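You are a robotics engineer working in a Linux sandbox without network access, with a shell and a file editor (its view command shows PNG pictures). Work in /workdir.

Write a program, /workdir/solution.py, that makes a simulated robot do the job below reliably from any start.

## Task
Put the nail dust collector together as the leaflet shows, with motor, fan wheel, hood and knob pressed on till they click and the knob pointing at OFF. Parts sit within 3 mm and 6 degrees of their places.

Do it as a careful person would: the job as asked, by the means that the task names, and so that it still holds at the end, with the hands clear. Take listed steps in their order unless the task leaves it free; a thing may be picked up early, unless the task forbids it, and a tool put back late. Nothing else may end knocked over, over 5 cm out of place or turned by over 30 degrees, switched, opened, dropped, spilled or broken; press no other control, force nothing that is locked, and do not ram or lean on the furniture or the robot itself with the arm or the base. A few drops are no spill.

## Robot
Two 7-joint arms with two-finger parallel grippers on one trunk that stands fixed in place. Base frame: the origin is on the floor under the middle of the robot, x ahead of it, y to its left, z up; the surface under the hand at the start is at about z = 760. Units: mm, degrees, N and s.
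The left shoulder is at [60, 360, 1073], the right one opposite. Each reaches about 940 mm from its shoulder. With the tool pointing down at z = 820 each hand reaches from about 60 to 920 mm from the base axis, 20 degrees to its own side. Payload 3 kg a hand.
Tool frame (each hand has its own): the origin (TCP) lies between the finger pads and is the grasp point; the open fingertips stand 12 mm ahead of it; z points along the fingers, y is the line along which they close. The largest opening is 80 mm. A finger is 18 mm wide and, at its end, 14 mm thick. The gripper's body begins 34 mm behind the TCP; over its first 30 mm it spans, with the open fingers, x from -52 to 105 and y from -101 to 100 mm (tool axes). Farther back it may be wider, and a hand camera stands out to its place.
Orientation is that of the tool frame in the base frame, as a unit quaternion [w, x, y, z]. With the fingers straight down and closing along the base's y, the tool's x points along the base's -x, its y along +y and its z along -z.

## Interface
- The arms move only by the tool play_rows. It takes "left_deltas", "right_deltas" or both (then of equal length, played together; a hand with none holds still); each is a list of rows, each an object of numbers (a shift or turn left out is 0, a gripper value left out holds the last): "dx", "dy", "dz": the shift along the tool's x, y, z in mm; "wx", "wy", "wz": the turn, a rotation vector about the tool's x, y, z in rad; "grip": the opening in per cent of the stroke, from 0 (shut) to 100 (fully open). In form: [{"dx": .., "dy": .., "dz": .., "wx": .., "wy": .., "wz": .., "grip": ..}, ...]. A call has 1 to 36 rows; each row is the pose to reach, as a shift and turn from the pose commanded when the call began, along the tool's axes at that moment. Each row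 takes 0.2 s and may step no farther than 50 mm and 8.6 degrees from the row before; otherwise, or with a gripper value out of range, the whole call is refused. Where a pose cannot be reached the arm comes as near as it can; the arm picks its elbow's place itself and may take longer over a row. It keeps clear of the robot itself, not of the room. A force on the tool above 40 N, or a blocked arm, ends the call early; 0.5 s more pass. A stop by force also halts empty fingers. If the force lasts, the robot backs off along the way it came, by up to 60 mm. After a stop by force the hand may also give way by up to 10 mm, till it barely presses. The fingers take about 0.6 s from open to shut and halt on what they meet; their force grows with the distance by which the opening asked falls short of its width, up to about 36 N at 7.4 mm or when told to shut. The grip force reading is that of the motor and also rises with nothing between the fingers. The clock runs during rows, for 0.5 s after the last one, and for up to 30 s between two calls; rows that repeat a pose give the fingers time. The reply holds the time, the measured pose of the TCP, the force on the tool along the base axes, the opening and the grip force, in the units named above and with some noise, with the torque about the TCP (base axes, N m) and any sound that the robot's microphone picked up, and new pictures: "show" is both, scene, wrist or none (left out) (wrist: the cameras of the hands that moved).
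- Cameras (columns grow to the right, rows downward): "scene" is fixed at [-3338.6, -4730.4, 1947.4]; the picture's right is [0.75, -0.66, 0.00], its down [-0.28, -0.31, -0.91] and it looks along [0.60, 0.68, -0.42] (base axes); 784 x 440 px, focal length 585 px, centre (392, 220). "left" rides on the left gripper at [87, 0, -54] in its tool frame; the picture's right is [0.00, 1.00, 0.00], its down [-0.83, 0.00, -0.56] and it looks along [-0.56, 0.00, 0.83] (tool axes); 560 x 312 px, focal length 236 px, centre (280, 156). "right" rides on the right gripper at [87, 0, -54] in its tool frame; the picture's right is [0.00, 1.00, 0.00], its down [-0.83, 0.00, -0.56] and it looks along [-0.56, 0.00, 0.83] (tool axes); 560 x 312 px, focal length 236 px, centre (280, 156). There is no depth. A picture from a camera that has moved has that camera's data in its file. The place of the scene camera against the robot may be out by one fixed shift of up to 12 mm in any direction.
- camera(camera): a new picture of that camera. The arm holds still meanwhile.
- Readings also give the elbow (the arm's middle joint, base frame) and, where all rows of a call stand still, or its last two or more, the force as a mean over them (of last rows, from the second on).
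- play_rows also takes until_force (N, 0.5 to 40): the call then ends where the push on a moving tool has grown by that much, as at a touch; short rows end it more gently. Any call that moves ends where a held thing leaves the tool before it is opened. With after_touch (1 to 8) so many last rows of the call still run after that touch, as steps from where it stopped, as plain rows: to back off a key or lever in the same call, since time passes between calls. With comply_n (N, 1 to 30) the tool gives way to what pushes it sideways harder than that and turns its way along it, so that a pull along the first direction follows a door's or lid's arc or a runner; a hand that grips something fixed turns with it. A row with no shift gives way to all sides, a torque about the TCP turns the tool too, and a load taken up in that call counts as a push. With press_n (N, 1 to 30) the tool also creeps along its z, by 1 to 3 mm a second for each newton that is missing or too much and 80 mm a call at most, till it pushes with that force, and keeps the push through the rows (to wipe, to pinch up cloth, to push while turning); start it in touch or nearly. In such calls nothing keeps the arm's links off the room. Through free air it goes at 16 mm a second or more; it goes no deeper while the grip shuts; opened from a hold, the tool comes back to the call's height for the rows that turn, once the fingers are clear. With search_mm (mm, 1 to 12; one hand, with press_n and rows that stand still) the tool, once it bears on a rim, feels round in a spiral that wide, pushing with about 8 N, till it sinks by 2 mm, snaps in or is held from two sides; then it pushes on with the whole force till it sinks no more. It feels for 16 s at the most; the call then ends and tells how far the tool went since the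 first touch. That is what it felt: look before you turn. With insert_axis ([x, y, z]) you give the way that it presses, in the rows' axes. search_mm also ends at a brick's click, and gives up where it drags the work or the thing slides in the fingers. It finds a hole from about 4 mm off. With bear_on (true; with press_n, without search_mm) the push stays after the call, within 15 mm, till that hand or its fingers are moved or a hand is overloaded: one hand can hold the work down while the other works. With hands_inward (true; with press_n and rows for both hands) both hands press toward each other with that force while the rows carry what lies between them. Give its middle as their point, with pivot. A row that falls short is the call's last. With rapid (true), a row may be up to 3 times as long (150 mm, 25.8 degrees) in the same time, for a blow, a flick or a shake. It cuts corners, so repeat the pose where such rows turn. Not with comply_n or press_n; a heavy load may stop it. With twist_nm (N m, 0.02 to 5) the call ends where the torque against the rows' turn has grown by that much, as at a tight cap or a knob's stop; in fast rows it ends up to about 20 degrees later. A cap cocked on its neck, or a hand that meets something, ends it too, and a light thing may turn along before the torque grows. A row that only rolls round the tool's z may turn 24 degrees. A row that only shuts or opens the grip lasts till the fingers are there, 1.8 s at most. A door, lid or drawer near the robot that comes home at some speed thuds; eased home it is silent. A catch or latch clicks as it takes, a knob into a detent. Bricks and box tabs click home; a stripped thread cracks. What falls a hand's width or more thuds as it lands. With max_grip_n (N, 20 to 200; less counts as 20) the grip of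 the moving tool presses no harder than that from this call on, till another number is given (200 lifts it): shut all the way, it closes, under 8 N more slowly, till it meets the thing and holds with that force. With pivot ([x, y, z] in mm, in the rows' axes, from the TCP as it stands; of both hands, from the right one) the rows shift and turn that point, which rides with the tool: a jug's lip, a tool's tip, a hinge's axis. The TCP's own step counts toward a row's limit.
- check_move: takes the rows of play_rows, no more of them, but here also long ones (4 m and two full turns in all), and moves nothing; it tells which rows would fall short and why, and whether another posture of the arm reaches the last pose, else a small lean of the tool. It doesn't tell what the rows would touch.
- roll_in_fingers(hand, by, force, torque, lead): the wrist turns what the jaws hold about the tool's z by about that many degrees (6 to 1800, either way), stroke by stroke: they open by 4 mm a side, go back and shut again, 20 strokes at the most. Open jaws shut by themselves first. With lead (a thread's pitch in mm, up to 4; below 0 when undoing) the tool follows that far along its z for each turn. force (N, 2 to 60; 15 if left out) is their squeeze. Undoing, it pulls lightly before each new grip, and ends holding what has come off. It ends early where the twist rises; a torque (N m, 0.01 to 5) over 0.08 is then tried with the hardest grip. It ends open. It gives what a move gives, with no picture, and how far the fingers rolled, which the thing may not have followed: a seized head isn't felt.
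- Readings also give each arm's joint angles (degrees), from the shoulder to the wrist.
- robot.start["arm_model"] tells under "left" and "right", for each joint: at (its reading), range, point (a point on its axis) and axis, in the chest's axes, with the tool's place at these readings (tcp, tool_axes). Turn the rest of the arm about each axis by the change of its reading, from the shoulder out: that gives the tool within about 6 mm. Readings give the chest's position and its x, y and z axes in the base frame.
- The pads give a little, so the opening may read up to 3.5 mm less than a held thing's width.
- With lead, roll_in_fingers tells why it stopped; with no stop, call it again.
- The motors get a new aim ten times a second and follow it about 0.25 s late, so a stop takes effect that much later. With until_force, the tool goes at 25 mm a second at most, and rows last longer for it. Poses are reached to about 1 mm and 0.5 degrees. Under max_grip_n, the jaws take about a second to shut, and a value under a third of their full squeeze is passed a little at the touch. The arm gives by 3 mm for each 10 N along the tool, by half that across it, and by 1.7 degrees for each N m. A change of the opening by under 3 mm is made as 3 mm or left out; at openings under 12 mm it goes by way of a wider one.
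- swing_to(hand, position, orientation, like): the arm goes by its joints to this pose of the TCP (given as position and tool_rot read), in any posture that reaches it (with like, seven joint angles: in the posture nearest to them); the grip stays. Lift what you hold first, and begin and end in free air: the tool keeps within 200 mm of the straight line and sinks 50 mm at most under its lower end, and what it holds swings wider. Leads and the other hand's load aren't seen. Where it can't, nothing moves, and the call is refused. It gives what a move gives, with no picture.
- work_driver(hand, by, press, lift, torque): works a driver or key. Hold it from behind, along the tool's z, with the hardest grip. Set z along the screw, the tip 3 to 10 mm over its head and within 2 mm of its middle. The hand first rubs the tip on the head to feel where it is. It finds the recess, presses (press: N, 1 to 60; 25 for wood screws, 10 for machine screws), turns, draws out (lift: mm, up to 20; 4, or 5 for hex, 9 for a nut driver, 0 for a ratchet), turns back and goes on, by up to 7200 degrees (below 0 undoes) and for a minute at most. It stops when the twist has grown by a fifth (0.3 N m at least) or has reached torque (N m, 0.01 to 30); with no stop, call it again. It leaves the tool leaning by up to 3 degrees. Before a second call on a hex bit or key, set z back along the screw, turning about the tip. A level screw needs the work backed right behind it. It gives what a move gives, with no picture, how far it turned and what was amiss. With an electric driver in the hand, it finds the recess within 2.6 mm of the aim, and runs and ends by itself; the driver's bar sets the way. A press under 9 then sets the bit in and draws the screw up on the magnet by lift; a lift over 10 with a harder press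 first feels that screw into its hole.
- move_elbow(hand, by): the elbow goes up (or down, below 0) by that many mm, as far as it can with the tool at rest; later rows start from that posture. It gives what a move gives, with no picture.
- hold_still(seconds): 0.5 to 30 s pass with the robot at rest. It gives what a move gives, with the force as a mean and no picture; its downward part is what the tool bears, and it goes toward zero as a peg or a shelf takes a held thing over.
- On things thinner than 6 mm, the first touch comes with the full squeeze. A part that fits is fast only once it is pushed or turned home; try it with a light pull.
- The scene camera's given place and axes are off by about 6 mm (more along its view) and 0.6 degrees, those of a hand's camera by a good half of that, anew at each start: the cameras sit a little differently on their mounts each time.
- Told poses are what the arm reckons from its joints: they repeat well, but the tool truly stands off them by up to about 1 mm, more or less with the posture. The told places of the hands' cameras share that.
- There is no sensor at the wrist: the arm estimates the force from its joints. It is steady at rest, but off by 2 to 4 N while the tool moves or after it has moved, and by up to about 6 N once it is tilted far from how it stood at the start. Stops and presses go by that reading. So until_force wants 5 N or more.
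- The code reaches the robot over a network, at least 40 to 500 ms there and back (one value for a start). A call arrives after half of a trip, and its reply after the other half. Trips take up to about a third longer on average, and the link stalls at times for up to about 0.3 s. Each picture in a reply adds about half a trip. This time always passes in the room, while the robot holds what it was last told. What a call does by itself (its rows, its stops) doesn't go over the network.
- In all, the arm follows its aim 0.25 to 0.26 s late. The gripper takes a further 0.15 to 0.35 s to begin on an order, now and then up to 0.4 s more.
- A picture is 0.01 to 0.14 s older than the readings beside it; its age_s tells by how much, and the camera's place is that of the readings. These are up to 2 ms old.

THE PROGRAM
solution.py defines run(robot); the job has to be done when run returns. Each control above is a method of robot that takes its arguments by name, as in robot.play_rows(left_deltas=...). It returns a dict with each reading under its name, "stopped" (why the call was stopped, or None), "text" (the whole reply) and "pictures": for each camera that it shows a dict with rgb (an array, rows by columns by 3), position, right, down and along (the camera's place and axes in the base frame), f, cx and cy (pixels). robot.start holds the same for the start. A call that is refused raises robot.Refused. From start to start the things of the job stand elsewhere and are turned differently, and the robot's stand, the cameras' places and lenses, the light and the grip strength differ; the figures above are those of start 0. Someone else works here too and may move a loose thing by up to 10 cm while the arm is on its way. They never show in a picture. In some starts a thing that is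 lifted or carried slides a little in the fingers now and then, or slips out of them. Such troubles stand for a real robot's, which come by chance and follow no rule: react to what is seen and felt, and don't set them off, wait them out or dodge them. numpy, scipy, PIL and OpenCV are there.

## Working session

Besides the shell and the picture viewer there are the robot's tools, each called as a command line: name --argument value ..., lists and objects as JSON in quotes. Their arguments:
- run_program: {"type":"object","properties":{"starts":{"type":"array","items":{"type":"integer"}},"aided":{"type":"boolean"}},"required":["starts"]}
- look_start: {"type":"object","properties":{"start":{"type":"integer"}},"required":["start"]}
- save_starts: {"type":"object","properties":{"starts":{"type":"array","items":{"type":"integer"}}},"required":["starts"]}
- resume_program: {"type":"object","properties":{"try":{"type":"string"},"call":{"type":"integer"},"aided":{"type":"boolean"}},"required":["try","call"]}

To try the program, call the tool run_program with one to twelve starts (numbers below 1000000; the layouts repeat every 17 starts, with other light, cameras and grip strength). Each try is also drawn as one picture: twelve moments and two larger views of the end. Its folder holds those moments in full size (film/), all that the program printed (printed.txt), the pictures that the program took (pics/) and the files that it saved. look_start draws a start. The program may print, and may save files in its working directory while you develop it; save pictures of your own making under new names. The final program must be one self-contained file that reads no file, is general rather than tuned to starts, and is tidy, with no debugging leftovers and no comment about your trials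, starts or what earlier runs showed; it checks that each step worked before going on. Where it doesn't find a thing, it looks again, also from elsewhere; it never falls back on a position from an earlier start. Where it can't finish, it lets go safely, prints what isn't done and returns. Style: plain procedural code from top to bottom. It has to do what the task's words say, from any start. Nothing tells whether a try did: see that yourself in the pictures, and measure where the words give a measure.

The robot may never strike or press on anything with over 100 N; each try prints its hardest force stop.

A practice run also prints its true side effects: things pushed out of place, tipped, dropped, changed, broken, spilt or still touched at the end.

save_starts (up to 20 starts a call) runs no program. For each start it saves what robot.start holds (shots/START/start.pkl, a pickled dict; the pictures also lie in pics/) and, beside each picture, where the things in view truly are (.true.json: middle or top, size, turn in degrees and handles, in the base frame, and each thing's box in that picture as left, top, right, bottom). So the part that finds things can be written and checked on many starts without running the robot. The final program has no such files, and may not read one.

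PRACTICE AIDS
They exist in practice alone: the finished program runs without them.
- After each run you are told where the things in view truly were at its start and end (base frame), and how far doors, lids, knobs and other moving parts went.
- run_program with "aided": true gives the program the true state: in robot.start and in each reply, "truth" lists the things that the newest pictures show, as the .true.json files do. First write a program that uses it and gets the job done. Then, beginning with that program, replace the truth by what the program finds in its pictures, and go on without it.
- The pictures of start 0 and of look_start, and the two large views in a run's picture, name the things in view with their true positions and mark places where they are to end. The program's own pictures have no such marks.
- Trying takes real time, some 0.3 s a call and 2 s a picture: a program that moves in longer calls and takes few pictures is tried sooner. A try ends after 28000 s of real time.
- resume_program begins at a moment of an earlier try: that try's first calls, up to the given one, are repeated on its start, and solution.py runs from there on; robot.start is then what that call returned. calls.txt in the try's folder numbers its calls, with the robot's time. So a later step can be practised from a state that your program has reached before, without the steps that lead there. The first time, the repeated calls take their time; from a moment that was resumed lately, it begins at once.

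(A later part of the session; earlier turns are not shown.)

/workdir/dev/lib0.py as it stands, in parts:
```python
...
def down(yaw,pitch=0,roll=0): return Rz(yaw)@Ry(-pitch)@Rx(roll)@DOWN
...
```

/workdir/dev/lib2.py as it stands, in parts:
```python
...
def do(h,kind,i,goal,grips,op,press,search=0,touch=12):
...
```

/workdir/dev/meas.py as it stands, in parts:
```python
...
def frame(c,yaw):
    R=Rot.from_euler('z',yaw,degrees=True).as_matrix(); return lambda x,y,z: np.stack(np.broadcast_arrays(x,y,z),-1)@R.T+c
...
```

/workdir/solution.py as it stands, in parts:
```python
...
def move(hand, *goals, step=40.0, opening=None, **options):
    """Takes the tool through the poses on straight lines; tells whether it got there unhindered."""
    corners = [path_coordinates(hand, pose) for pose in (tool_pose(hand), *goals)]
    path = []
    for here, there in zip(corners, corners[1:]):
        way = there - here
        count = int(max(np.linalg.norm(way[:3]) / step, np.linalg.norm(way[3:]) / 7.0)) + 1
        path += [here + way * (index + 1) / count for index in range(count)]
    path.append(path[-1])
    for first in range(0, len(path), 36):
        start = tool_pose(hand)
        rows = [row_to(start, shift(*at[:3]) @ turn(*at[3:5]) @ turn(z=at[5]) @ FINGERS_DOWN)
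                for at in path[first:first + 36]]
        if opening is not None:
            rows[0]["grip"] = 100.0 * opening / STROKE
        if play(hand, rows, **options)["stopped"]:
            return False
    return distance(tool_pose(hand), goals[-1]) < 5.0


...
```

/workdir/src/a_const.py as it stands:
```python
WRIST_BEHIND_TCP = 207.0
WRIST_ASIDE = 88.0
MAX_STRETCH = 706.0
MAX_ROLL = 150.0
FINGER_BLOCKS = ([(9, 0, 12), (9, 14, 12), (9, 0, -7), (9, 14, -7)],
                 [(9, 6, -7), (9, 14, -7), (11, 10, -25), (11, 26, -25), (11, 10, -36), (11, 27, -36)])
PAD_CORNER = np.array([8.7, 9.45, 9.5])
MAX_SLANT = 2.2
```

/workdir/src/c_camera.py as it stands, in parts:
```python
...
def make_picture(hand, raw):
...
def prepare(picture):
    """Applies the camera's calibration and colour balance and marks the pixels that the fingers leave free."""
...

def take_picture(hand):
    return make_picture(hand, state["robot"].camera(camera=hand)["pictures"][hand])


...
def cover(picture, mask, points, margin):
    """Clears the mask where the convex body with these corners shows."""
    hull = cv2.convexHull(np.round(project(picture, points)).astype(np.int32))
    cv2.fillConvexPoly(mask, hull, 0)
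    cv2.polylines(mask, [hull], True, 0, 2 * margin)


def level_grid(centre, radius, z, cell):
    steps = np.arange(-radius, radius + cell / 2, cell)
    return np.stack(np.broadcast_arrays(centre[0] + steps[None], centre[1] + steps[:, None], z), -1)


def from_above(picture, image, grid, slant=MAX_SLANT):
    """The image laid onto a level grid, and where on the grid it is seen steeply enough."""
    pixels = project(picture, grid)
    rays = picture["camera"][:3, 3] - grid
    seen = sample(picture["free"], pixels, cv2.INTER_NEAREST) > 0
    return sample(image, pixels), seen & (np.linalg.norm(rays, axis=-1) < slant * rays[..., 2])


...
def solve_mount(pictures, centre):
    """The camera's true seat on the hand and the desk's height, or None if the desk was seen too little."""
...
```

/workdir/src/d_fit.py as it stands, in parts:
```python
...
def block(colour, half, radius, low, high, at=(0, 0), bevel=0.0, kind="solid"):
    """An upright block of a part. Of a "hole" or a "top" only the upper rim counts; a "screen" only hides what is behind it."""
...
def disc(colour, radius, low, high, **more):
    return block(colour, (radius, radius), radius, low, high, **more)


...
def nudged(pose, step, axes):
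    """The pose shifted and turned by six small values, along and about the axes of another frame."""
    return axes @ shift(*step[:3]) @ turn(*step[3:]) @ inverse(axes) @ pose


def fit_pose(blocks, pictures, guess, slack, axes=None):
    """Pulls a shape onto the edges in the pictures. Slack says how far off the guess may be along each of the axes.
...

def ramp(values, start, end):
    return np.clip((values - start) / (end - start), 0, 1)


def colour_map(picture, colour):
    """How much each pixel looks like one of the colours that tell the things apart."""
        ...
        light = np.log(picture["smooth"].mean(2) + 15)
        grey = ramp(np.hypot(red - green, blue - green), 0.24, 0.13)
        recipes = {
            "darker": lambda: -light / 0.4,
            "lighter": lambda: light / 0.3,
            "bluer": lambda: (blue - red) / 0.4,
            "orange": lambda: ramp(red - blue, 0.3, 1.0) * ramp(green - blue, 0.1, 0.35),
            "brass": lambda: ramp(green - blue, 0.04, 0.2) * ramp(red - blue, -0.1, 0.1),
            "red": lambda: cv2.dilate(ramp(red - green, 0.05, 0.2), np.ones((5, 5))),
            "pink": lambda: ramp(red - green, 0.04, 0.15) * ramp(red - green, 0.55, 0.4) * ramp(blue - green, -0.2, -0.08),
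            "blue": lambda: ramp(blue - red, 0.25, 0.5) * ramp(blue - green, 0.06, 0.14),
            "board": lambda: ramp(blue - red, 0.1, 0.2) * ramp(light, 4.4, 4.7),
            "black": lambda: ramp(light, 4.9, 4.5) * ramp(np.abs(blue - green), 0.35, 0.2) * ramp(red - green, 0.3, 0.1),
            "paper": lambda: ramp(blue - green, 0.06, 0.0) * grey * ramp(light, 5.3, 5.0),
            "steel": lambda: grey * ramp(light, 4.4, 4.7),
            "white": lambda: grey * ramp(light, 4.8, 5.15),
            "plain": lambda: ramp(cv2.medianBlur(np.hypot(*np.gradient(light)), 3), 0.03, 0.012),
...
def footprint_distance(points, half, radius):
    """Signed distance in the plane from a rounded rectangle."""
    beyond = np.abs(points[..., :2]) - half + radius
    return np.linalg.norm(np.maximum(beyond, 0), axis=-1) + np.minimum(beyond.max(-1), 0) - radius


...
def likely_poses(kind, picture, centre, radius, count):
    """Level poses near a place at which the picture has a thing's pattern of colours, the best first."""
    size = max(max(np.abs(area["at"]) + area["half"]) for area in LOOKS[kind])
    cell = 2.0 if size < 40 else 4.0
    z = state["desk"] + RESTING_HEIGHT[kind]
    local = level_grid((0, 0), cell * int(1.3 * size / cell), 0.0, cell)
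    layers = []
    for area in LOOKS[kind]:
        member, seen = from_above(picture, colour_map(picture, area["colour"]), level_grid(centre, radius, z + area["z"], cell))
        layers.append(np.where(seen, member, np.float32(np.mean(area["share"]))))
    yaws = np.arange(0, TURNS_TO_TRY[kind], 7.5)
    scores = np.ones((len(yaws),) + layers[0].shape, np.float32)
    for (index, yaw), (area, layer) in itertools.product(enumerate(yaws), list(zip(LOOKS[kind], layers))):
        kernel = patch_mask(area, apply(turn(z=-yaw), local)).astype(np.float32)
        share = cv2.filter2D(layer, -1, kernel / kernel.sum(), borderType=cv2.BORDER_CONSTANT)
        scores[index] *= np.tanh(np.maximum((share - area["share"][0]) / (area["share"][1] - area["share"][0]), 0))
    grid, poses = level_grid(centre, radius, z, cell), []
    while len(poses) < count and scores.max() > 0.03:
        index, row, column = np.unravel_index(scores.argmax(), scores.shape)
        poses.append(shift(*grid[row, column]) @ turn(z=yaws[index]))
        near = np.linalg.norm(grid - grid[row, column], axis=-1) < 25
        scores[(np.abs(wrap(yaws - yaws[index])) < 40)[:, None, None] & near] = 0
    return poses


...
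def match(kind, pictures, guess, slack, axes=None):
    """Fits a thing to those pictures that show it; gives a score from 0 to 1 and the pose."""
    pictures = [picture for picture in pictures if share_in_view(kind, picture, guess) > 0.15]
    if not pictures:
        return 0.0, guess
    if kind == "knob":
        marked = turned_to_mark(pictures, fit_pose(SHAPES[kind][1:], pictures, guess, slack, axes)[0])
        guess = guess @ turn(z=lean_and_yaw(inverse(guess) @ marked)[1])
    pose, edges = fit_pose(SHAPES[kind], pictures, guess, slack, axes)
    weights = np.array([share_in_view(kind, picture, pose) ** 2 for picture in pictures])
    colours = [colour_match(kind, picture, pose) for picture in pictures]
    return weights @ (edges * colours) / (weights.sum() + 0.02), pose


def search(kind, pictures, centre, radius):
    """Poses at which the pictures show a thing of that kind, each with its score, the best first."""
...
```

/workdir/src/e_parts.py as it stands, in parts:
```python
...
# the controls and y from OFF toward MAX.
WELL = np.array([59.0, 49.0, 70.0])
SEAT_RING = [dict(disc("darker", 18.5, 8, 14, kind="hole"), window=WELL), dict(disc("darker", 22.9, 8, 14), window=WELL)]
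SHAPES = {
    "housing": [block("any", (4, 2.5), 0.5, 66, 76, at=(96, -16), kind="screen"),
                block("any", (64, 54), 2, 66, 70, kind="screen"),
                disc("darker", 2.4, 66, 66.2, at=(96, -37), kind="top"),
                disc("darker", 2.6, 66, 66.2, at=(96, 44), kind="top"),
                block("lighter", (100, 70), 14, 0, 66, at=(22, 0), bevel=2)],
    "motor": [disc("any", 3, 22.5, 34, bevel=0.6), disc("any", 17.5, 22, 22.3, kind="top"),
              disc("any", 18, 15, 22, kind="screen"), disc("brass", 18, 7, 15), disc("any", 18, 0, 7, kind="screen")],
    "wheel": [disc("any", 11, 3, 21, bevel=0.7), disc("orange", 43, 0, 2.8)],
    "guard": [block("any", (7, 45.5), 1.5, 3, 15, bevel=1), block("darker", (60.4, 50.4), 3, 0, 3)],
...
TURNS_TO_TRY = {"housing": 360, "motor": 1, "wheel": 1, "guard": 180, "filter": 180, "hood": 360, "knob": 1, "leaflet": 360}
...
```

View /workdir/out/a.png

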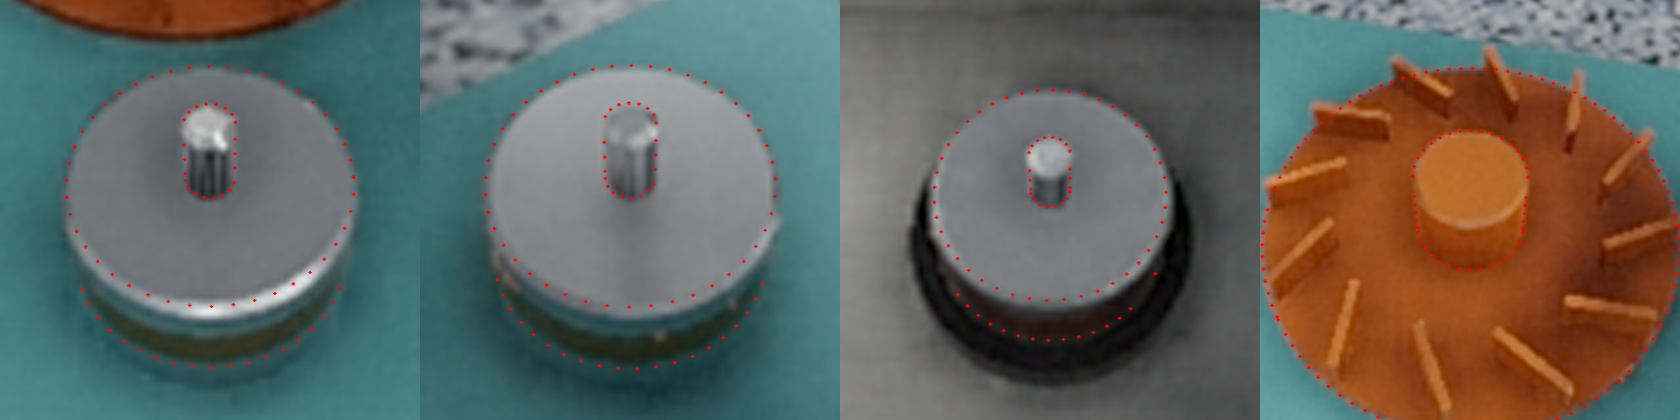

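```bash
cd /workdir && rm src/a_const.py && cat > src/a_base.py <<'E'
"""Assembles the nail dust collector: motor, fan wheel, guard, two filters, hood, knob.

Lengths are in mm, angles in degrees, forces in N. A pose is a 4x4 matrix in the base frame.
"""
import itertools

import cv2
import numpy as np
from scipy.optimize import least_squares
from scipy.spatial.transform import Rotation

HANDS = ("left", "right")
SIDE = {"left": 1, "right": -1}
UP = np.array([0.0, 0.0, 1.0])
FINGERS_DOWN = np.diag([-1.0, 1.0, -1.0, 1.0])
ROW_KEYS = ("dx", "dy", "dz", "wx", "wy", "wz")

# The arms and hands.
SHOULDER_ASIDE = 360.0
WRIST_BEHIND_TCP = 207.0
WRIST_ASIDE = 88.0
MIN_STRETCH = 235.0
MAX_STRETCH = 706.0
MAX_ROLL = 150.0
STROKE = 80.0
TIP = 12.0
FINGER_BLOCKS = ([(9, 0, 12), (9, 14, 12), (9, 0, -7), (9, 14, -7)],
                 [(9, 6, -7), (9, 14, -7), (11, 10, -25), (11, 26, -25), (11, 10, -36), (11, 27, -36)])
PAD_CORNER = np.array([8.7, 9.45, 9.5])
HAND_BODY = np.array([*itertools.product((-20, 0, 20), range(-100, 101, 20), (-34,)),
                      *itertools.product((-30, 30), range(-90, 91, 30), (-46,)),
                      *itertools.product((-22, 0, 22), (-101, 101), (-55, -75, -95)),
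                      *itertools.product((-52,), (-18, 18), (-47, -87)),
                      *itertools.product((73, 110), (-21, 21), (-50, -95))], float)

# Heights of the TCP over the desk: above the parts, and above everything on the desk.
TRAVEL_HEIGHT = 140.0
OVERVIEW_HEIGHT = 330.0
NOMINAL_DESK = 760.0
MAX_SLANT = 2.2

# What the program knows at the moment; filled in by run().
state = {}


# ---------------------------------------------------------------- poses

def shift(x=0.0, y=0.0, z=0.0):
    pose = np.eye(4)
    pose[:3, 3] = x, y, z
    return pose


def turn(x=0.0, y=0.0, z=0.0):
    pose = np.eye(4)
    pose[:3, :3] = cv2.Rodrigues(np.radians([x, y, z]))[0]
    return pose


def inverse(pose):
    return np.linalg.inv(pose)


def apply(pose, points):
    return np.asarray(points, float) @ pose[:3, :3].T + pose[:3, 3]


def unit(vectors):
    return vectors / np.maximum(np.linalg.norm(vectors, axis=-1, keepdims=True), 1e-9)


def wrap(angle):
    return (angle + 180.0) % 360.0 - 180.0


def ramp(values, start, end):
    return np.clip((values - start) / (end - start), 0, 1)


def bearing(vector):
    return np.degrees(np.arctan2(vector[..., 1], vector[..., 0]))


def rotation_vector(pose):
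    return Rotation.from_matrix(pose[:3, :3]).as_rotvec(degrees=True)


def lean_of(pose):
    """How an upright thing leans, as a rotation vector in x and y."""
    axis = pose[:3, 2]
    return unit(np.array([-axis[1], axis[0]])) * np.degrees(np.arctan2(np.hypot(*axis[:2]), axis[2]))


def yaw_of(pose):
    return np.degrees(np.arctan2(pose[..., 1, 0] - pose[..., 0, 1], pose[..., 0, 0] + pose[..., 1, 1]))


def distance(one, other):
    return np.linalg.norm(one[:3, 3] - other[:3, 3])


def angle_between(one, other):
    return np.linalg.norm(rotation_vector(inverse(one) @ other))


E
cat > src/b_motion.py <<'E'
# ---------------------------------------------------------------- moving the arms

def play(hand, rows, **options):
    reply = state["robot"].play_rows(**{hand + "_deltas": rows}, **options)
    state["readings"].update(reply)
    state["clicked"] |= any(sound in str(reply.get("heard")) for sound in ("snap", "click"))
    return reply


def reading(hand, name):
    return np.array(state["readings"][hand + "_" + name], float)


def tool_pose(hand):
    pose = shift(*reading(hand, "position"))
    pose[:3, :3] = Rotation.from_quat(np.roll(reading(hand, "tool_rot"), -1)).as_matrix()
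    return pose


def azimuth(hand, position):
    return bearing(position - state["shoulder"][hand])


def wrist_place(hand, tool):
    """Where a tool pose puts the wrist: behind the TCP and off the tool's axis toward the shoulder."""
    axis = tool[..., :3, 2]
    behind = tool[..., :3, 3] - WRIST_BEHIND_TCP * axis
    return behind + WRIST_ASIDE * unit(np.cross(axis, np.cross(state["shoulder"][hand] - behind, axis)))


def stretch(hand, tool):
    return np.linalg.norm(wrist_place(hand, tool) - state["shoulder"][hand], axis=-1)


def middle_yaw(hand, tool):
    """The tool's yaw at which the last joint stands in the middle of its range."""
    return azimuth(hand, tool[..., :3, 3]) - 45.0 * SIDE[hand]


def wrist_roll(hand, tool):
    return wrap(yaw_of(tool @ FINGERS_DOWN) - middle_yaw(hand, tool))


def path_coordinates(hand, tool):
    """Position, lean and yaw, with the yaw unwound so that paths keep within the last joint's range."""
    return np.r_[tool[:3, 3], lean_of(tool @ FINGERS_DOWN), middle_yaw(hand, tool) + wrist_roll(hand, tool)]


def row_to(start, goal):
    step = inverse(start) @ goal
    return dict(zip(ROW_KEYS, map(float, np.r_[step[:3, 3], np.radians(rotation_vector(step))])))


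def move(hand, *goals, step=30.0, opening=None, **options):
    """Takes the tool through the poses on straight lines; tells whether it got there unhindered."""
    corners = [path_coordinates(hand, pose) for pose in (tool_pose(hand), *goals)]
    path = []
    for here, there in zip(corners, corners[1:]):
        way = there - here
        count = int(max(np.linalg.norm(way[:3]) / step, np.linalg.norm(way[3:]) / 7.0)) + 1
        path += [here + way * min(index + 1, count) / count for index in range(count + 1)]
    for first in range(0, len(path), 36):
        start = tool_pose(hand)
        rows = [row_to(start, shift(*at[:3]) @ turn(*at[3:5]) @ turn(z=at[5]) @ FINGERS_DOWN)
                for at in path[first:first + 36]]
        if opening is not None:
            rows[-1]["grip"] = 100.0 * opening / STROKE
        if play(hand, rows, **options)["stopped"]:
            return False
    return distance(tool_pose(hand), goals[-1]) < 5.0


def nudge(hand, way):
    """Shifts the commanded pose by a vector in the base frame, whatever the tool bears on."""
    start = tool_pose(hand)
    return play(hand, [row_to(start, shift(*way * share) @ start) for share in (1 / 3, 2 / 3, 1, 1)])


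def set_opening(hand, opening):
    if abs(opening - reading(hand, "width")) > 1:
        play(hand, [{"grip": 100.0 * min(opening, STROKE) / STROKE}] * 3)


def at_height(tool, height):
    return shift(z=state["desk"] + height - tool[2, 3]) @ tool


def in_free_air(hand, tool):
    """The nearest pose at that height which is within easy reach and lets the hand turn clear of the leaflet."""
    leaflet = state["poses"].get("leaflet")
    for _ in range(200):
        if leaflet is not None and apply(inverse(leaflet), tool[:3, 3])[0] < 165:
            way = leaflet[:3, 0]
        elif not MIN_STRETCH + 10 < stretch(hand, tool) < MAX_STRETCH - 3:
            way = turn(z=azimuth(hand, tool[:3, 3]))[:3, 0] * np.sign(MAX_STRETCH - 3 - stretch(hand, tool))
        else:
            break
        tool = shift(*3 * way) @ tool
    return tool


def rise(hand, height=TRAVEL_HEIGHT):
    tool = tool_pose(hand)
    return tool[2, 3] > state["desk"] + height - 5 or move(hand, in_free_air(hand, at_height(tool, height)))


def travel(hand, goal, height=TRAVEL_HEIGHT):
    """Takes the tool up, across and down to a pose."""
    if distance(tool_pose(hand), goal) < 12 and angle_between(tool_pose(hand), goal) < 12:
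        return move(hand, goal)
    above = in_free_air(hand, at_height(goal, max(height, goal[2, 3] - state["desk"])))
    return rise(hand, height) and move(hand, above, goal)


def park(hand):
    travel(hand, shift(*state["shoulder"][hand] + [320, 110 * SIDE[hand], 50]) @ FINGERS_DOWN)


def work_with(hand):
    """Gets the other arm out of this one's way."""
    if state["working"] != hand:
        park(state["working"])
        state["working"] = hand


E
python3 - <<'E'
s=open('src/b_motion.py').read()
s=s.replace('''        if opening is not None:
            rows[-1]["grip"] = 100.0 * opening / STROKE
''','').replace('step=30.0, opening=None,','step=30.0,'); open('src/b_motion.py','w').write(s)
s=open('src/d_fit.py').read()
s=s.replace('''def ramp(values, start, end):
    return np.clip((values - start) / (end - start), 0, 1)


''','').replace('lean_and_yaw(inverse(guess) @ marked)[1]','yaw_of(inverse(guess) @ marked)')
s=s.replace('''            "red": lambda''','''            "not brass": lambda: 1 - colour_map(picture, "brass"),
            "red": lambda''')
s=s.replace('pose, edges = fit_pose(SHAPES[kind], pictures','pose, edges = fit_pose(state["shapes"][kind], pictures')
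open('src/d_fit.py','w').write(s)
s=open('src/e_parts.py').read()
a=s.index('    "motor": [disc'); b=s.index('    "wheel": [disc')
s=s[:a]+'''    "motor": [disc("any", 3, 22.5, 34, bevel=0.6), disc("any", 18, 20.3, 22.2, bevel=1.3),
              disc("not brass", 18, 15.6, 20.3), disc("brass", 18, 8.5, 15.6), disc("any", 18, 0, 8.5, kind="screen")],
'''+s[b:]
s=s.replace('''WELL = np.array([59.0, 49.0, 70.0])
SEAT_RING = [dict(disc("darker", 18.5, 8, 14, kind="hole"), window=WELL), dict(disc("darker", 22.9, 8, 14), window=WELL)]
''','''WELL = np.array([59.0, 49.0, 70.0])
SEATS = {"motor": (0, 0, 7.6), "wheel": (0, 0, 30), "guard": (0, 0, 53.6), "filter 1": (-34, 0, 56.6),
         "filter 2": (34, 0, 56.6), "hood": (0, 0, 66), "knob": (96, -16, 66)}
''').replace('block("any", (4, 2.5), 0.5, 66, 76, at=(96, -16), kind="screen")','disc("any", 10, 66, 76, at=(96, -16), kind="screen")')
s=s[:s.index('TURNS_TO_TRY')]+'''# The turn after which a thing is the same again, the height over the desk at which it is looked for,
# and how far off a first sighting may be (x, y, z, and turns about them).
SYMMETRY = {"housing": 360, "motor": 0, "wheel": 0, "guard": 180, "filter": 180, "hood": 360, "knob": 360, "leaflet": 360}
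BOARD = 6.0
RESTING_HEIGHT = dict.fromkeys(SHAPES, BOARD) | {"housing": 0.0, "leaflet": 0.0, "guard": 10.0}
RESTING_SLACK = dict.fromkeys(SHAPES, (8, 8, 3, 3, 3, 10)) | {
    "housing": (10, 10, 0.5, 0.001, 0.001, 10), "leaflet": (10, 10, 0.1, 0.001, 0.001, 10), "guard": (12, 12, 3, 6, 6, 10)}

# Where the fingertips go on a part, how the hand may be turned and set off there, and the fingers' opening
# when they approach it, hold it and let it go. "room" is the free height under the fingertips.
ALL_ROUND = range(0, 360, 30)
GRIPS = {
    "motor": {"at": (0, 0, 23), "spins": ALL_ROUND, "offsets": (0,), "open": 20, "width": 6, "release": 14},
    "wheel": {"at": (0, 0, 15.8), "spins": ALL_ROUND, "offsets": (0,), "open": 34, "width": 22, "release": 28},
    "guard": {"at": (0, 0, 4.5), "spins": (90, 270), "offsets": range(-30, 31, 15), "room": 1,
              "open": 24, "width": 14, "release": 22},
    "filter": {"at": (0, 0, 14.5), "spins": (90, 270), "offsets": range(-30, 31, 15), "room": 13,
               "open": 62, "width": 52, "release": 56},
    "hood": {"at": (0, -40, 21), "spins": (0, 180), "offsets": range(-24, 25, 12), "room": 1,
             "open": 40, "width": 28, "release": 38},
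    "knob": {"at": (0, 0, 8), "spins": (-40, -20, 0, 20, 40, 140, 160, 180, 200, 220), "offsets": (0,),
             "open": 40, "width": 28, "release": 36},
}
LEANS = (-24, -18, -12, -6, 0, 6, 12, 18, 24)
SIDE_LEANS = (0, -5, 5, -10, 10, -14, 14)
# The height at which shut fingertips press on the parts that click.
PRESS_HEIGHT = {"motor": 34, "wheel": 21, "hood": 19, "knob": 16.4}
PRESS_FORCE = 33.0


'''
open('src/e_parts.py','w').write(s)
s=open('src/d_fit.py').read()
s=s.replace('yaws = np.arange(0, TURNS_TO_TRY[kind], 7.5)','yaws = np.zeros(1) if kind in ("motor", "wheel", "knob") else np.arange(0, SYMMETRY[kind], 7.5)')
open('src/d_fit.py','w').write(s)
E
cat > src/f_find.py <<'E'
# ---------------------------------------------------------------- finding things

def kind_of(name):
    return name.split()[0]


def place_of(name):
    return state["poses"][name][:3, 3]


def nearer_hand(place):
    return min(HANDS, key=lambda hand: np.linalg.norm(place - state["shoulder"][hand]))


def view(hand, place, height, roll=0.0, lean=0.0, ahead=0.0):
    """Takes a picture of a place from over it, or from as near to that as the hand can get."""
    work_with(hand)
    attitude = turn(y=-lean) @ turn(z=roll * SIDE[hand]) @ FINGERS_DOWN
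    outward = turn(z=azimuth(hand, place))
    tool = in_free_air(hand, at_height(shift(*place) @ outward @ shift(x=ahead) @ attitude, height))
    aside = apply(inverse(outward), place - tool[:3, 3])[1]
    travel(hand, tool @ turn(z=-np.clip(aside / 2, -45, 45)))
    if state["held"] is None:
        set_opening(hand, STROKE)
    return take_picture(hand)


def overview(hand, direction):
    """Takes a picture from high up, in a direction from the shoulder that counts toward the arm's own side."""
    return view(hand, state["shoulder"][hand] + 470 * turn(z=direction * SIDE[hand])[:3, 0], OVERVIEW_HEIGHT + 60, lean=8)


def sight(name, pictures, centre, radius, least=0.45):
    """Notes where the pictures show a thing; tells whether they do."""
    others = [pose for other, pose in state["poses"].items() if other != name and kind_of(other) == kind_of(name)]
    found = [(score, pose) for score, pose in search(kind_of(name), pictures, centre, radius)
             if score > least and all(distance(pose, other) > 40 for other in others)]
    if found:
        state["poses"][name] = max(found, key=lambda each: each[0] - np.hypot(*(each[1][:2, 3] - centre[:2])) / 2000)[1]
    return bool(found)


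def look_around(name, hands=HANDS):
    """Looks for a thing from above where it last was, then from above the other things, then all round."""
    places = [pose[:3, 3] for other, pose in state["poses"].items() if other != "leaflet"]
    if name in state["poses"]:
        places.sort(key=lambda place: np.linalg.norm(place - place_of(name)))
    for place in places:
        hand = nearer_hand(place) if nearer_hand(place) in hands else hands[0]
        pictures = [view(hand, place, OVERVIEW_HEIGHT, roll) for roll in (30, -60)]
        if sight(name, pictures, place, 350):
            return
    for hand, direction in itertools.product(hands, (-35, 5, 45)):
        picture = overview(hand, direction)
        if sight(name, [picture], picture["tool"][:3, 3], 550):
            return
    raise RuntimeError(f"the {name} is nowhere to be seen")


def calibrate(hand, place):
    """Finds how this hand's camera sits and how high the desk is; gives the pictures that it took."""
    for ahead in (0, 80):
        pictures = [view(hand, place, height, roll, lean, ahead - back) for height, roll, lean, back in CALIBRATION_VIEWS]
        solution = solve_mount(pictures, place)
        if solution:
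            state["mount"][hand], state["desk"] = solution
            return pictures
    raise RuntimeError(f"the {hand} camera shows too little of the desk")


def survey():
    """Calibrates both cameras and notes roughly where everything is."""
    ahead = np.array([600.0, 0.0, state["desk"]])
    pictures = [overview(hand, -8) for hand in HANDS]
    for name in ("housing", "wheel", "hood"):
        if not sight(name, pictures, ahead, 850, least=0.35):
            look_around(name)
    pictures += calibrate("right", place_of("hood")) + calibrate("left", (place_of("housing") + place_of("wheel")) / 2)
    pictures = [prepare(picture) for picture in pictures]
    for name in ("housing", *SEATS):
        centre, radius = (place_of(name), 180) if name in state["poses"] else (place_of("housing"), 550)
        if not sight(name, pictures, centre, radius):
            look_around(name)
    pictures.append(view("left", 0.7 * place_of("guard") + 0.3 * place_of("housing"), OVERVIEW_HEIGHT, 45))
    sight("leaflet", pictures[-1:], place_of("guard"), 300, least=0.3) or sight("leaflet", pictures, place_of("guard"), 300, least=0.3)


def settled(kind, pictures, pose):
    """The best fit near a pose, trying several leans; a lean too slight to measure is taken as level."""
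    slack = np.array(RESTING_SLACK[kind], float)
    leans = [(0, 0), (1, 0), (-1, 0), (0, 1), (0, -1)] if slack[3] > 1 else [(0, 0)]
    score, pose = max((match(kind, pictures, pose @ turn(*1.3 * slack[3:5] * lean), slack) for lean in leans),
                      key=lambda each: each[0])
    if np.radians(np.linalg.norm(lean_of(pose))) * SHAPES[kind][-1]["half"].max() < 1.5:
        level = shift(*apply(pose, 15 * UP) - 15 * UP) @ turn(z=yaw_of(pose))
        score, pose = match(kind, pictures, level, (2, 2, 2, 0.001, 0.001, 3))
    return score, pose


def measure(hand, name):
    """Measures a thing's pose from two close views, and looks round for it where it is gone."""
    kind = kind_of(name)
    for _ in range(4):
        guess = state["poses"][name]
        height = max(TRAVEL_HEIGHT, guess[2, 3] - state["desk"] + SHAPES[kind][0]["high"] + 100)
        rolls = sorted((35, -65), key=lambda roll: abs(roll + 45 - SIDE[hand] * wrist_roll(hand, tool_pose(hand))))
        pictures = [view(hand, guess[:3, 3], height, roll) for roll in rolls]
        fits = [settled(kind, pictures, guess)]
        if sight(name, pictures, guess[:3, 3], 240, least=0.3):
            fits.append(settled(kind, pictures, state["poses"][name]))
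        score, pose = max(fits, key=lambda each: each[0])
        state["poses"][name] = pose if score > 0.42 else guess
        if score <= 0.42:
            look_around(name, HANDS if state["held"] is None else (hand,))
        elif distance(pose, guess) < 45:
            return
    raise RuntimeError(f"the {name} can't be made out")


E
cat > src/g_plan.py <<'E'
# ---------------------------------------------------------------- choosing grips

def clearance(points, but):
    """How far points stay from the things on the desk, all but one."""
    gaps = np.full(points.shape[:-1], 99.0)
    for name, pose in state["poses"].items():
        if name == but:
            continue
        local = apply(inverse(pose), points)
        for shape in state["shapes"][kind_of(name)]:
            near = (local[..., 2] < shape["high"] + 70) & (local[..., 2] > shape["low"] - 70)
            at = local[near]
            gap = np.max([footprint_distance(at[:, :2] - shape["at"], shape["half"], shape["radius"]),
                          at[:, 2] - shape["high"], shape["low"] - at[:, 2]], 0)
            if name == "housing" and shape["high"] <= WELL[2]:
                gap = np.maximum(gap, -footprint_distance(at, WELL[:2], 0))
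            gaps[near] = np.minimum(gaps[near], gap)
    return gaps


def reach_costs(hand, tools, allowance=0.0):
    """How awkward each tool pose is for the arm; infinite where it can't get there."""
    reach, roll = stretch(hand, tools), np.abs(wrist_roll(hand, tools))
    costs = 3 * ramp(reach, MAX_STRETCH - 25, MAX_STRETCH) + 2 * ramp(reach, MIN_STRETCH + 50, MIN_STRETCH) + (roll / 130) ** 4
    beyond = np.max([reach - MAX_STRETCH + 4, MIN_STRETCH - reach, roll - MAX_ROLL], 0)
    return np.where(beyond > allowance, np.inf, costs)


def pose_costs(hand, tools, opening, name, allowance=0.0):
    """Adds to the cost of reaching how near fingers, hand and wrist come to other things."""
    costs = reach_costs(hand, tools, allowance)
    able = tools[np.isfinite(costs)]
    finger = np.concatenate(FINGER_BLOCKS) + [0, opening / 2, 0]
    fingers = np.concatenate([finger * [x, y, 1] for x in (1, -1) for y in (1, -1)])
    fingers, body = (points @ able[:, :3, :3].transpose(0, 2, 1) + able[:, None, :3, 3] for points in (fingers, HAND_BODY))
    wrist = wrist_place(hand, able)
    bulge = wrist + 85 * unit(np.cross(UP, wrist - state["shoulder"][hand]))
    arm = np.stack([wrist, bulge, *(able[:, :3, 3] - back * able[:, :3, 2] for back in (150, 200, 250))], 1)
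    body_gap = np.min([clearance(body, name).min(1), body[..., 2].min(1) - state["desk"] - 22, clearance(arm, name).min(1) - 50], 0)
    costs[np.isfinite(costs)] += (np.maximum(2 - clearance(fingers, name).min(1), 0) ** 2
                                  + np.maximum(10 - body_gap, 0) / 5 + np.maximum(4 - body_gap, 0) ** 2)
    return costs


def grip_choices(style):
    """Tool poses on a part in its own frame, and what each costs for leaning or being off its middle."""
    choices = list(itertools.product(style["spins"], style["offsets"], LEANS))
    grips = [shift(*style["at"]) @ turn(z=spin) @ shift(offset, 0, 9 * abs(np.sin(np.radians(lean))))
             @ turn(y=lean) @ shift(z=TIP) @ FINGERS_DOWN for spin, offset, lean in choices]
    return np.array(grips), np.array([(lean / 10) ** 2 + (offset / 20) ** 2 for _, offset, lean in choices])


def side_leans(style):
    """Ways to tip the tool sideways at the pick, and their costs. The part lines up with the pads as it is lifted."""
    angles = np.array(SIDE_LEANS if "room" in style else (0,))
    lifts = np.maximum((style["open"] / 2 + 14) * np.abs(np.sin(np.radians(angles))) - style.get("room", 0), 0)
    return np.array([shift(z=TIP - lift) @ turn(x=angle) @ shift(z=-TIP) for angle, lift in zip(angles, lifts)]), (angles / 4) ** 2


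def seat_poses(name):
    """The poses in which a part is in its place."""
    yaws = range(0, 360, SYMMETRY[kind_of(name)] or 15)
    return np.array([state["poses"]["housing"] @ shift(*SEATS[name]) @ turn(z=yaw) for yaw in yaws])


def free_spots(hand, name):
    """Poses on the bare boards, between a part and the housing, at which it could be laid down."""
    kind, centre = kind_of(name), (place_of(name) + place_of("housing")) / 2
    grid = level_grid(centre, 280, state["desk"] + BOARD, 2.0)
    board = ground = 0
    for picture in [view(hand, centre, 240, roll) for roll in (35, -65)]:
        board = np.maximum(board, np.multiply(*from_above(picture, colour_map(picture, "bare board"), grid)))
        ground = np.maximum(ground, np.multiply(*from_above(picture, colour_map(picture, "ground"), grid)))
    taken = ((cv2.medianBlur(ground, 3) < 0.4) | (clearance(grid + 4 * UP, name) < 2)).astype(np.float32)
    base, spots = SHAPES[kind][-1], []
    for yaw in range(0, SYMMETRY[kind] or 1, 22):
        outside = footprint_distance(apply(turn(z=-yaw), level_grid((0, 0), 100, 0.0, 2.0)), base["half"], base["radius"])
        footprint = (outside < 6).astype(np.float32)
        blocked = cv2.filter2D(taken, -1, footprint) > 0.5
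        borne = cv2.filter2D(board, -1, footprint / footprint.sum()) > 0.8
        spots += [shift(*place) @ turn(z=yaw) for place in grid[50:-50:7, 50:-50:7][(borne & ~blocked)[50:-50:7, 50:-50:7]]]
    return np.reshape(spots, (-1, 4, 4))


def plan_move(name, spots=()):
    """The cheapest way to get a part to its seat, straight or by way of one of the spots for a new grip.

    Gives its cost and the first move: the hand, the grip, the sideways lean at the pick, and the spot or None.
    """
    style = GRIPS[kind_of(name)]
    (grips, grip_costs), (tips, tip_costs) = grip_choices(style), side_leans(style)
    taking = {hand: pose_costs(hand, state["poses"][name] @ grips @ tips[:, None], style["open"], name)
              + tip_costs[:, None] + grip_costs + 0.5 * (hand != state["working"]) for hand in HANDS}
    seating = {hand: pose_costs(hand, seat_poses(name)[:, None] @ grips, style["release"], name).min(0) for hand in HANDS}
    endings = [(hand, None, seating[hand]) for hand in HANDS]
    if len(spots):
        reaching = {hand: reach_costs(hand, spots[:, None] @ grips) for hand in HANDS}
        rough = (np.min([reaching[hand] + taking[hand].min(0) for hand in HANDS], (0, 2))
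                 + np.min([reaching[hand] + seating[hand] + grip_costs for hand in HANDS], (0, 2)))
        for spot in spots[np.argsort(rough)[:40]]:
            there = {hand: pose_costs(hand, spot @ grips, style["open"], name) for hand in HANDS}
            onward = np.min([there[hand] + seating[hand] + grip_costs for hand in HANDS])
            endings += [(hand, spot, there[hand] + onward + REGRIP_COST) for hand in HANDS]
    hand, spot, ending = min(endings, key=lambda each: (taking[each[0]] + each[2]).min())
    costs = taking[hand] + ending
    tip, grip = np.unravel_index(costs.argmin(), costs.shape)
    least = min(costs.min() for costs in seating.values())
    return {"cost": costs.min() - (least if np.isfinite(least) else 0), "hand": hand, "grip": grips[grip], "tip": tips[tip], "spot": spot}


E
cat > src/h_task.py <<'E'
# ---------------------------------------------------------------- handling the parts

def part_pose(hand):
    return tool_pose(hand) @ state["held"][1]


def still_held(hand):
    """Tells whether the part is still in the fingers; if not, notes where to look for it."""
    name, kind = state["held"][0], kind_of(state["held"][0])
    if abs(reading(hand, "width") - GRIPS[kind]["width"]) < 3.6:
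        return True
    lost = part_pose(hand)
    state["poses"][name] = at_height(shift(*lost[:3, 3]) @ turn(z=yaw_of(lost)), RESTING_HEIGHT[kind])
    state["held"] = None
    return False


def let_go(hand):
    name = state["held"][0]
    state["poses"][name] = part_pose(hand)
    state["held"] = None
    set_opening(hand, GRIPS[kind_of(name)]["release"])
    move(hand, shift(z=22) @ tool_pose(hand), step=8)
    rise(hand)


def pick_up(name, plan):
    """Takes a part as planned, after a last look that it is still there; tells whether it is in the hand."""
    hand, kind, pose = plan["hand"], kind_of(name), state["poses"][name]
    tool = pose @ plan["grip"] @ plan["tip"]
    hover = shift(*22 * pose[:3, 2]) @ tool
    work_with(hand)
    set_opening(hand, max(GRIPS[kind]["open"], 50))
    if not travel(hand, hover):
        return False
    seen, edges = fit_pose(SHAPES[kind], [take_picture(hand)], pose, (3, 3, 0.01, 0.001, 0.001, 3))
    if edges[0] < 0.4 or distance(seen, pose) > 2.5:
        return False
    set_opening(hand, GRIPS[kind]["open"])
    move(hand, tool, step=4, until_force=7)
    if distance(tool_pose(hand), tool) > 2.5:
        move(hand, hover)
        return False
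    set_opening(hand, 0)
    miss = apply(inverse(tool_pose(hand)) @ pose @ plan["grip"], TIP * UP) - TIP * UP
    state["held"] = name, shift(miss[0], 0, miss[2]) @ inverse(plan["grip"])
    if not still_held(hand):
        set_opening(hand, GRIPS[kind]["open"])
    move(hand, hover, step=8)
    return state["held"] is not None and still_held(hand)


def look_at_held(hand):
    """Takes a picture and notes how the part sits in the fingers; gives the picture with the part masked."""
    name, held = state["held"]
    blocks, picture = SHAPES[kind_of(name)], take_picture(hand, mask_held=False)
    tool, axes = picture["tool"], picture["tool"] @ shift(z=TIP - 4)
    pose, edges = fit_pose(blocks, [picture], tool @ held, (1, 0.3, 0.1, 0.1, 0.15, 1), axes)
    for twist, side in ((0, 0), (10, 0), (-10, 0), (0, 10), (0, -10)):
        slid, slid_edges = fit_pose(blocks, [picture], nudged(tool @ held, (0, 0, 0, side, twist, 0), axes), (7, 0.5, 4, 3, 6, 6), axes)
        if slid_edges[0] > edges[0] + 0.08:
            pose, edges = slid, slid_edges - 0.08
    state["held"] = name, inverse(tool) @ pose
    return without_held(picture)


def carry_over(hand, goals, lift):
    """Brings the held part over the handiest of these poses; gives that one, or None if it didn't get there."""
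    name, held = state["held"]
    costs = pose_costs(hand, goals @ inverse(held), GRIPS[kind_of(name)]["release"], name, allowance=5)
    costs += [angle_between(goal, part_pose(hand)) > 8 and 0.5 for goal in goals]
    goal = goals[costs.argmin()]
    highest = max(shape["high"] for shape in state["shapes"]["housing"])
    height = max(highest + 22 + inverse(held)[2, 3], 120)
    arrived = np.isfinite(costs.min()) and travel(hand, shift(z=lift) @ goal @ inverse(held), height)
    return goal if still_held(hand) and arrived else None


def set_down(hand, spot):
    if carry_over(hand, spot[None], 25) is not None:
        look_at_held(hand)
        move(hand, shift(z=12) @ spot @ inverse(state["held"][1]), step=8)
    if state["held"] is not None:
        move(hand, shift(z=state["desk"] - part_pose(hand)[2, 3] - 2) @ tool_pose(hand), step=2, until_force=6)
        if still_held(hand):
            let_go(hand)


def line_up(hand, name):
    """Holds the part over its seat as one picture shows both; gives the seat's pose, or None."""
    for _ in range(6):
        goal = carry_over(hand, seat_poses(name), LINE_UP_HEIGHT - SEATS[name][2])
        if goal is None:
            return None
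        picture = look_at_held(hand)
        housing, edges = fit_pose(state["shapes"]["housing"], [picture], state["poses"]["housing"], (5, 5, 0.3, 0.001, 0.001, 3))
        if edges[0] < 0.5:
            measure(hand, "housing")
            if not still_held(hand):
                return None
            continue
        goal = housing @ inverse(state["poses"]["housing"]) @ goal
        state["poses"]["housing"] = housing
        if np.hypot(*(goal - part_pose(hand))[:2, 3]) < 1.5 and angle_between(goal, part_pose(hand)) < 2:
            return goal
    return None


def push(hand, force):
    """Presses down step by step, giving way sideways, till it clicks or that force is reached; then eases off."""
    start, idle, commanded = tool_pose(hand), reading(hand, "wrist_force"), np.zeros(3)
    for _ in range(20):
        load = reading(hand, "wrist_force") - idle
        if state["clicked"] or load[2] > force - 1:
            break
        step = np.r_[np.clip(0.15 * load[:2], -1, 1), -np.clip((force - load[2]) / 2.5, 1, 3)]
        commanded += step
        if nudge(hand, step)["stopped"]:
            return
    nudge(hand, (tool_pose(hand) - start)[:3, 3] - commanded)


def lower_into_seat(hand, name, goal, feel):
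    """Lowers the held part till it bears; tells whether it went all the way in."""
    tool = goal @ inverse(state["held"][1])
    if move(hand, shift(z=ENTRY_HEIGHT[name] + 4 - SEATS[name][2]) @ tool, step=5, until_force=7):
        move(hand, shift(z=-2) @ tool, step=2, until_force=6)
    if not still_held(hand):
        return False
    if feel and (tool_pose(hand) - tool)[2, 3] > 3:
        play(hand, [{"dz": 0.0}] * 4, press_n=10, search_mm=3, insert_axis=list(-tool[2, :3]))
    if name in ("motor", "wheel", "knob"):
        push(hand, PRESS_FORCE)
    return still_held(hand) and (state["clicked"] or (tool_pose(hand) - tool)[2, 3] < 3)


def press_home(name):
    """Presses on a part's middle with shut fingertips till it clicks."""
    grips, grip_costs = grip_choices({"at": (0, 0, PRESS_HEIGHT[name]), "spins": ALL_ROUND, "offsets": (0,)})
    tools = seat_poses(name)[0] @ grips
    costs = {hand: pose_costs(hand, tools, 0, name) + grip_costs + 3 * (hand != state["working"]) for hand in HANDS}
    hand = min(HANDS, key=lambda each: costs[each].min())
    tool = tools[costs[hand].argmin()]
    work_with(hand)
    set_opening(hand, 0)
    if travel(hand, shift(z=10) @ tool):
        move(hand, shift(z=-3) @ tool, step=2, until_force=6)
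        push(hand, PRESS_FORCE + 2)
    rise(hand)


def in_place(name):
    """Looks whether a part that was let go sits in its seat."""
    hand, kind = state["working"], kind_of(name)
    window = WELL - SEATS[name]
    blocks = [dict(shape, window=window) if shape["high"] < window[2] else shape for shape in SHAPES[kind]]
    pictures = [view(hand, seat_poses(name)[0, :3, 3], 190, roll) for roll in (35, -65)]
    seat = min(seat_poses(name), key=lambda pose: angle_between(pose, state["poses"][name]))
    pose, edges = fit_pose(blocks, pictures, state["poses"][name], (3, 3, 2, 1, 1, 3))
    return edges.mean() > 0.35 and distance(pose, seat) < 3 and (not SYMMETRY[kind] or angle_between(pose, seat) < 5)


def note_fitted(name):
    """From now on the part counts as a piece of the housing."""
    del state["poses"][name]
    x, y, z = SEATS[name]
    for shape in SHAPES[kind_of(name)]:
        if shape["high"] + z > WELL[2]:
            cover_block = block("any", shape["half"], shape["radius"], max(shape["low"] + z, 66), shape["high"] + z,
                                at=shape["at"] + (x, y), kind="screen")
            state["shapes"]["housing"] = [cover_block] + state["shapes"]["housing"]


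def bring_to_seat(name):
    """Picks a part up and puts it in its seat, or lays it down for a better grip; tells whether it went in."""
    plan = plan_move(name)
    hand = plan["hand"] if plan["cost"] < REGRIP_COST + 2 else nearer_hand(place_of(name))
    measure(hand, name)
    plan = plan_move(name)
    if plan["cost"] > REGRIP_COST + 2:
        plan = plan_move(name, free_spots(hand, name))
    if not np.isfinite(plan["cost"]):
        raise RuntimeError(f"no grip gets the {name} to its place")
    hand = plan["hand"]
    if not pick_up(name, plan):
        return False
    for attempt in range(4 if plan["spot"] is None else 0):
        goal = line_up(hand, name)
        if goal is not None and lower_into_seat(hand, name, goal, feel=attempt > 0):
            let_go(hand)
            return True
        if goal is None or state["held"] is None:
            break
        move(hand, at_height(tool_pose(hand), 120), step=10)
    if state["held"] is not None:
        set_down(hand, state["poses"][name] if plan["spot"] is None else plan["spot"])
    return False


def install(name):
    """Fits one part, trying again till it is seen in its place and, where it has to, has clicked."""
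    state["clicked"] = False
    for _ in range(9):
        if not bring_to_seat(name):
            continue
        placed = in_place(name)
        for _ in range(3):
            if placed and name in PRESS_HEIGHT and not state["clicked"]:
                press_home(name)
        if state["clicked"] if name in PRESS_HEIGHT else placed:
            note_fitted(name)
            return
    raise RuntimeError(f"the {name} won't go into its place")


def run(robot):
    chest, chest_axes = np.array(robot.start["chest position"]), np.array(robot.start["chest axes"])
    state.update(robot=robot, readings=dict(robot.start), desk=NOMINAL_DESK, mount={}, balance={}, poses={},
                 shapes=dict(SHAPES), held=None, clicked=False, working="right",
                 shoulder={hand: chest + SHOULDER_ASIDE * SIDE[hand] * chest_axes[1] for hand in HANDS})
    to_do = list(SEATS)
    try:
        survey()
        while to_do:
            install(to_do[0])
            print(f"Fitted the {to_do.pop(0)}.")
    except (RuntimeError, robot.Refused) as trouble:
        print(f"Stopped: {trouble}. Not fitted: {', '.join(to_do)}.")
        if state["held"] is not None:
            set_down(state["working"], state["poses"][state["held"][0]])
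    park(state["working"])
E
python3 - <<'E'
s=open('/workdir/src/c_camera.py').read()
s=s.replace('''def take_picture(hand):
    return make_picture(hand, state["robot"].camera(camera=hand)["pictures"][hand])
''','''def without_held(picture):
    """Masks the part that is in the fingers."""
    if state["held"] is not None:
        name, held = state["held"]
        for shape in SHAPES[kind_of(name)]:
            cover(picture, picture["free"], apply(picture["tool"] @ held, shape["rings"].reshape(-1, 3)), 3)
    return picture


def take_picture(hand):
    return make_picture(hand, state["robot"].camera(camera=hand)["pictures"][hand])
''')
open('/workdir/src/c_camera.py','w').write(s)
s=open('/workdir/src/h_task.py').read().replace('take_picture(hand, mask_held=False)','take_picture(hand)'); open('/workdir/src/h_task.py','w').write(s)
s=open('/workdir/src/f_find.py').read().replace('    return take_picture(hand)','    return without_held(take_picture(hand))'); open('/workdir/src/f_find.py','w').write(s)
s=open('/workdir/src/a_base.py').read().replace('MAX_SLANT = 2.2\n','''
# The flattest view that is used (distance over height), and the views for calibrating a camera:
# height, roll, lean, and how far the hand stays short of the place.
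MAX_SLANT = 2.2
CALIBRATION_VIEWS = ((250, 0, 0, 60), (190, 0, 22, 150), (200, 0, -15, 40), (190, 70, 0, 40), (190, -70, 0, 40), (170, -150, 0, 0))
'''); open('/workdir/src/a_base.py','w').write(s)
s=open('/workdir/src/e_parts.py').read().replace('# The height at which shut','''REGRIP_COST = 4.0
# Heights in the housing at which a part is lined up, and at which it first meets its seat's rim.
LINE_UP_HEIGHT = 95.0
ENTRY_HEIGHT = {"motor": 14, "wheel": 42, "guard": 70, "filter 1": 70, "filter 2": 70, "hood": 79, "knob": 76}
# The height at which shut'''); open('/workdir/src/e_parts.py','w').write(s)
E
cat > dev/off.py <<'E'
import glob,pickle,json,sys,time,os
for _f in sorted(glob.glob('/workdir/src/*.py')): exec(compile(open(_f).read(),_f,'exec'))
np.set_printoptions(suppress=True,precision=2,linewidth=200)
def reset(desk=760.):
    state.clear(); state.update(desk=desk,mount={},balance={},held=None,poses={},shapes=dict(SHAPES),working='left',shoulder={h:np.array([60,360.*SIDE[h],1073]) for h in HANDS})
def load(f):
    p=pickle.load(open(f,'rb')); p['rgb']=p['rgb'].astype(np.float32)
    if 'state' in p: state.update(p['state'])
    return prepare(p)
def lean_and_yaw(P): return lean_of(P),yaw_of(P)
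def show(P): return np.r_[P[:3,3],lean_of(P),yaw_of(P)].round(1)
reset()
E
python3 - <<'E'
import pickle
s=pickle.load(open('/workdir/shots/6/start.pkl','rb'));print([k for k in s]); print(s['arm_model']['left'].keys() if hasattr(s['arm_model']['left'],'keys') else '', str(s['arm_model']['left'])[:700])
E
```

```text
['stopped', 'text', 'clock', 'left_position', 'left_tool_rot', 'left_wrist_force', 'left_ft_torque', 'left_width', 'left_finger_force', 'left_joint angles', 'left_elbow', 'right_position', 'right_tool_rot', 'right_wrist_force', 'right_ft_torque', 'right_width', 'right_finger_force', 'right_joint angles', 'right_elbow', 'chest position', 'chest axes', 'pictures', 'arm_model']
dict_keys(['at', 'range', 'point', 'axis', 'slides', 'tcp', 'tool_axes']) {'at': [17.84, 10.38, 4.89, 107.77, -0.99, 61.87, 23.08], 'range': [[-164.0, 164.0], [-99.0, 99.0], [-164.0, 164.0], [6.0, 174.0], [-164.0, 164.0], [-33.0, 179.0], [-209.0, 119.0]], 'point': [[60.0, 360.0, 0.0], [60.0, 360.0, 0.0], [114.2, 342.6, 310.8], [189.0, 311.1, 296.0], [536.8, 164.2, 187.9], [536.8, 164.2, 187.9], [617.8, 129.6, 80.9]], 'axis': [[0.0, 0.0, -1.0], [0.3064, 0.9519, 0.0], [-0.1715, 0.0552, -0.9836], [0.385, 0.9228, -0.0153], [-0.8113, 0.3463, 0.4711], [0.3926, 0.9197, 0.0], [-0.0005, 0.0003, 1.0]], 'slides': [False, False, False, False, False, False, False], 'tcp': [617.9, 129.6, -19.1], 'tool_axes': [[-1.0, 0.0006, -0.0005], [0.0006, 1.0, -0.0003], [0.0005, -0.0003, -1
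```

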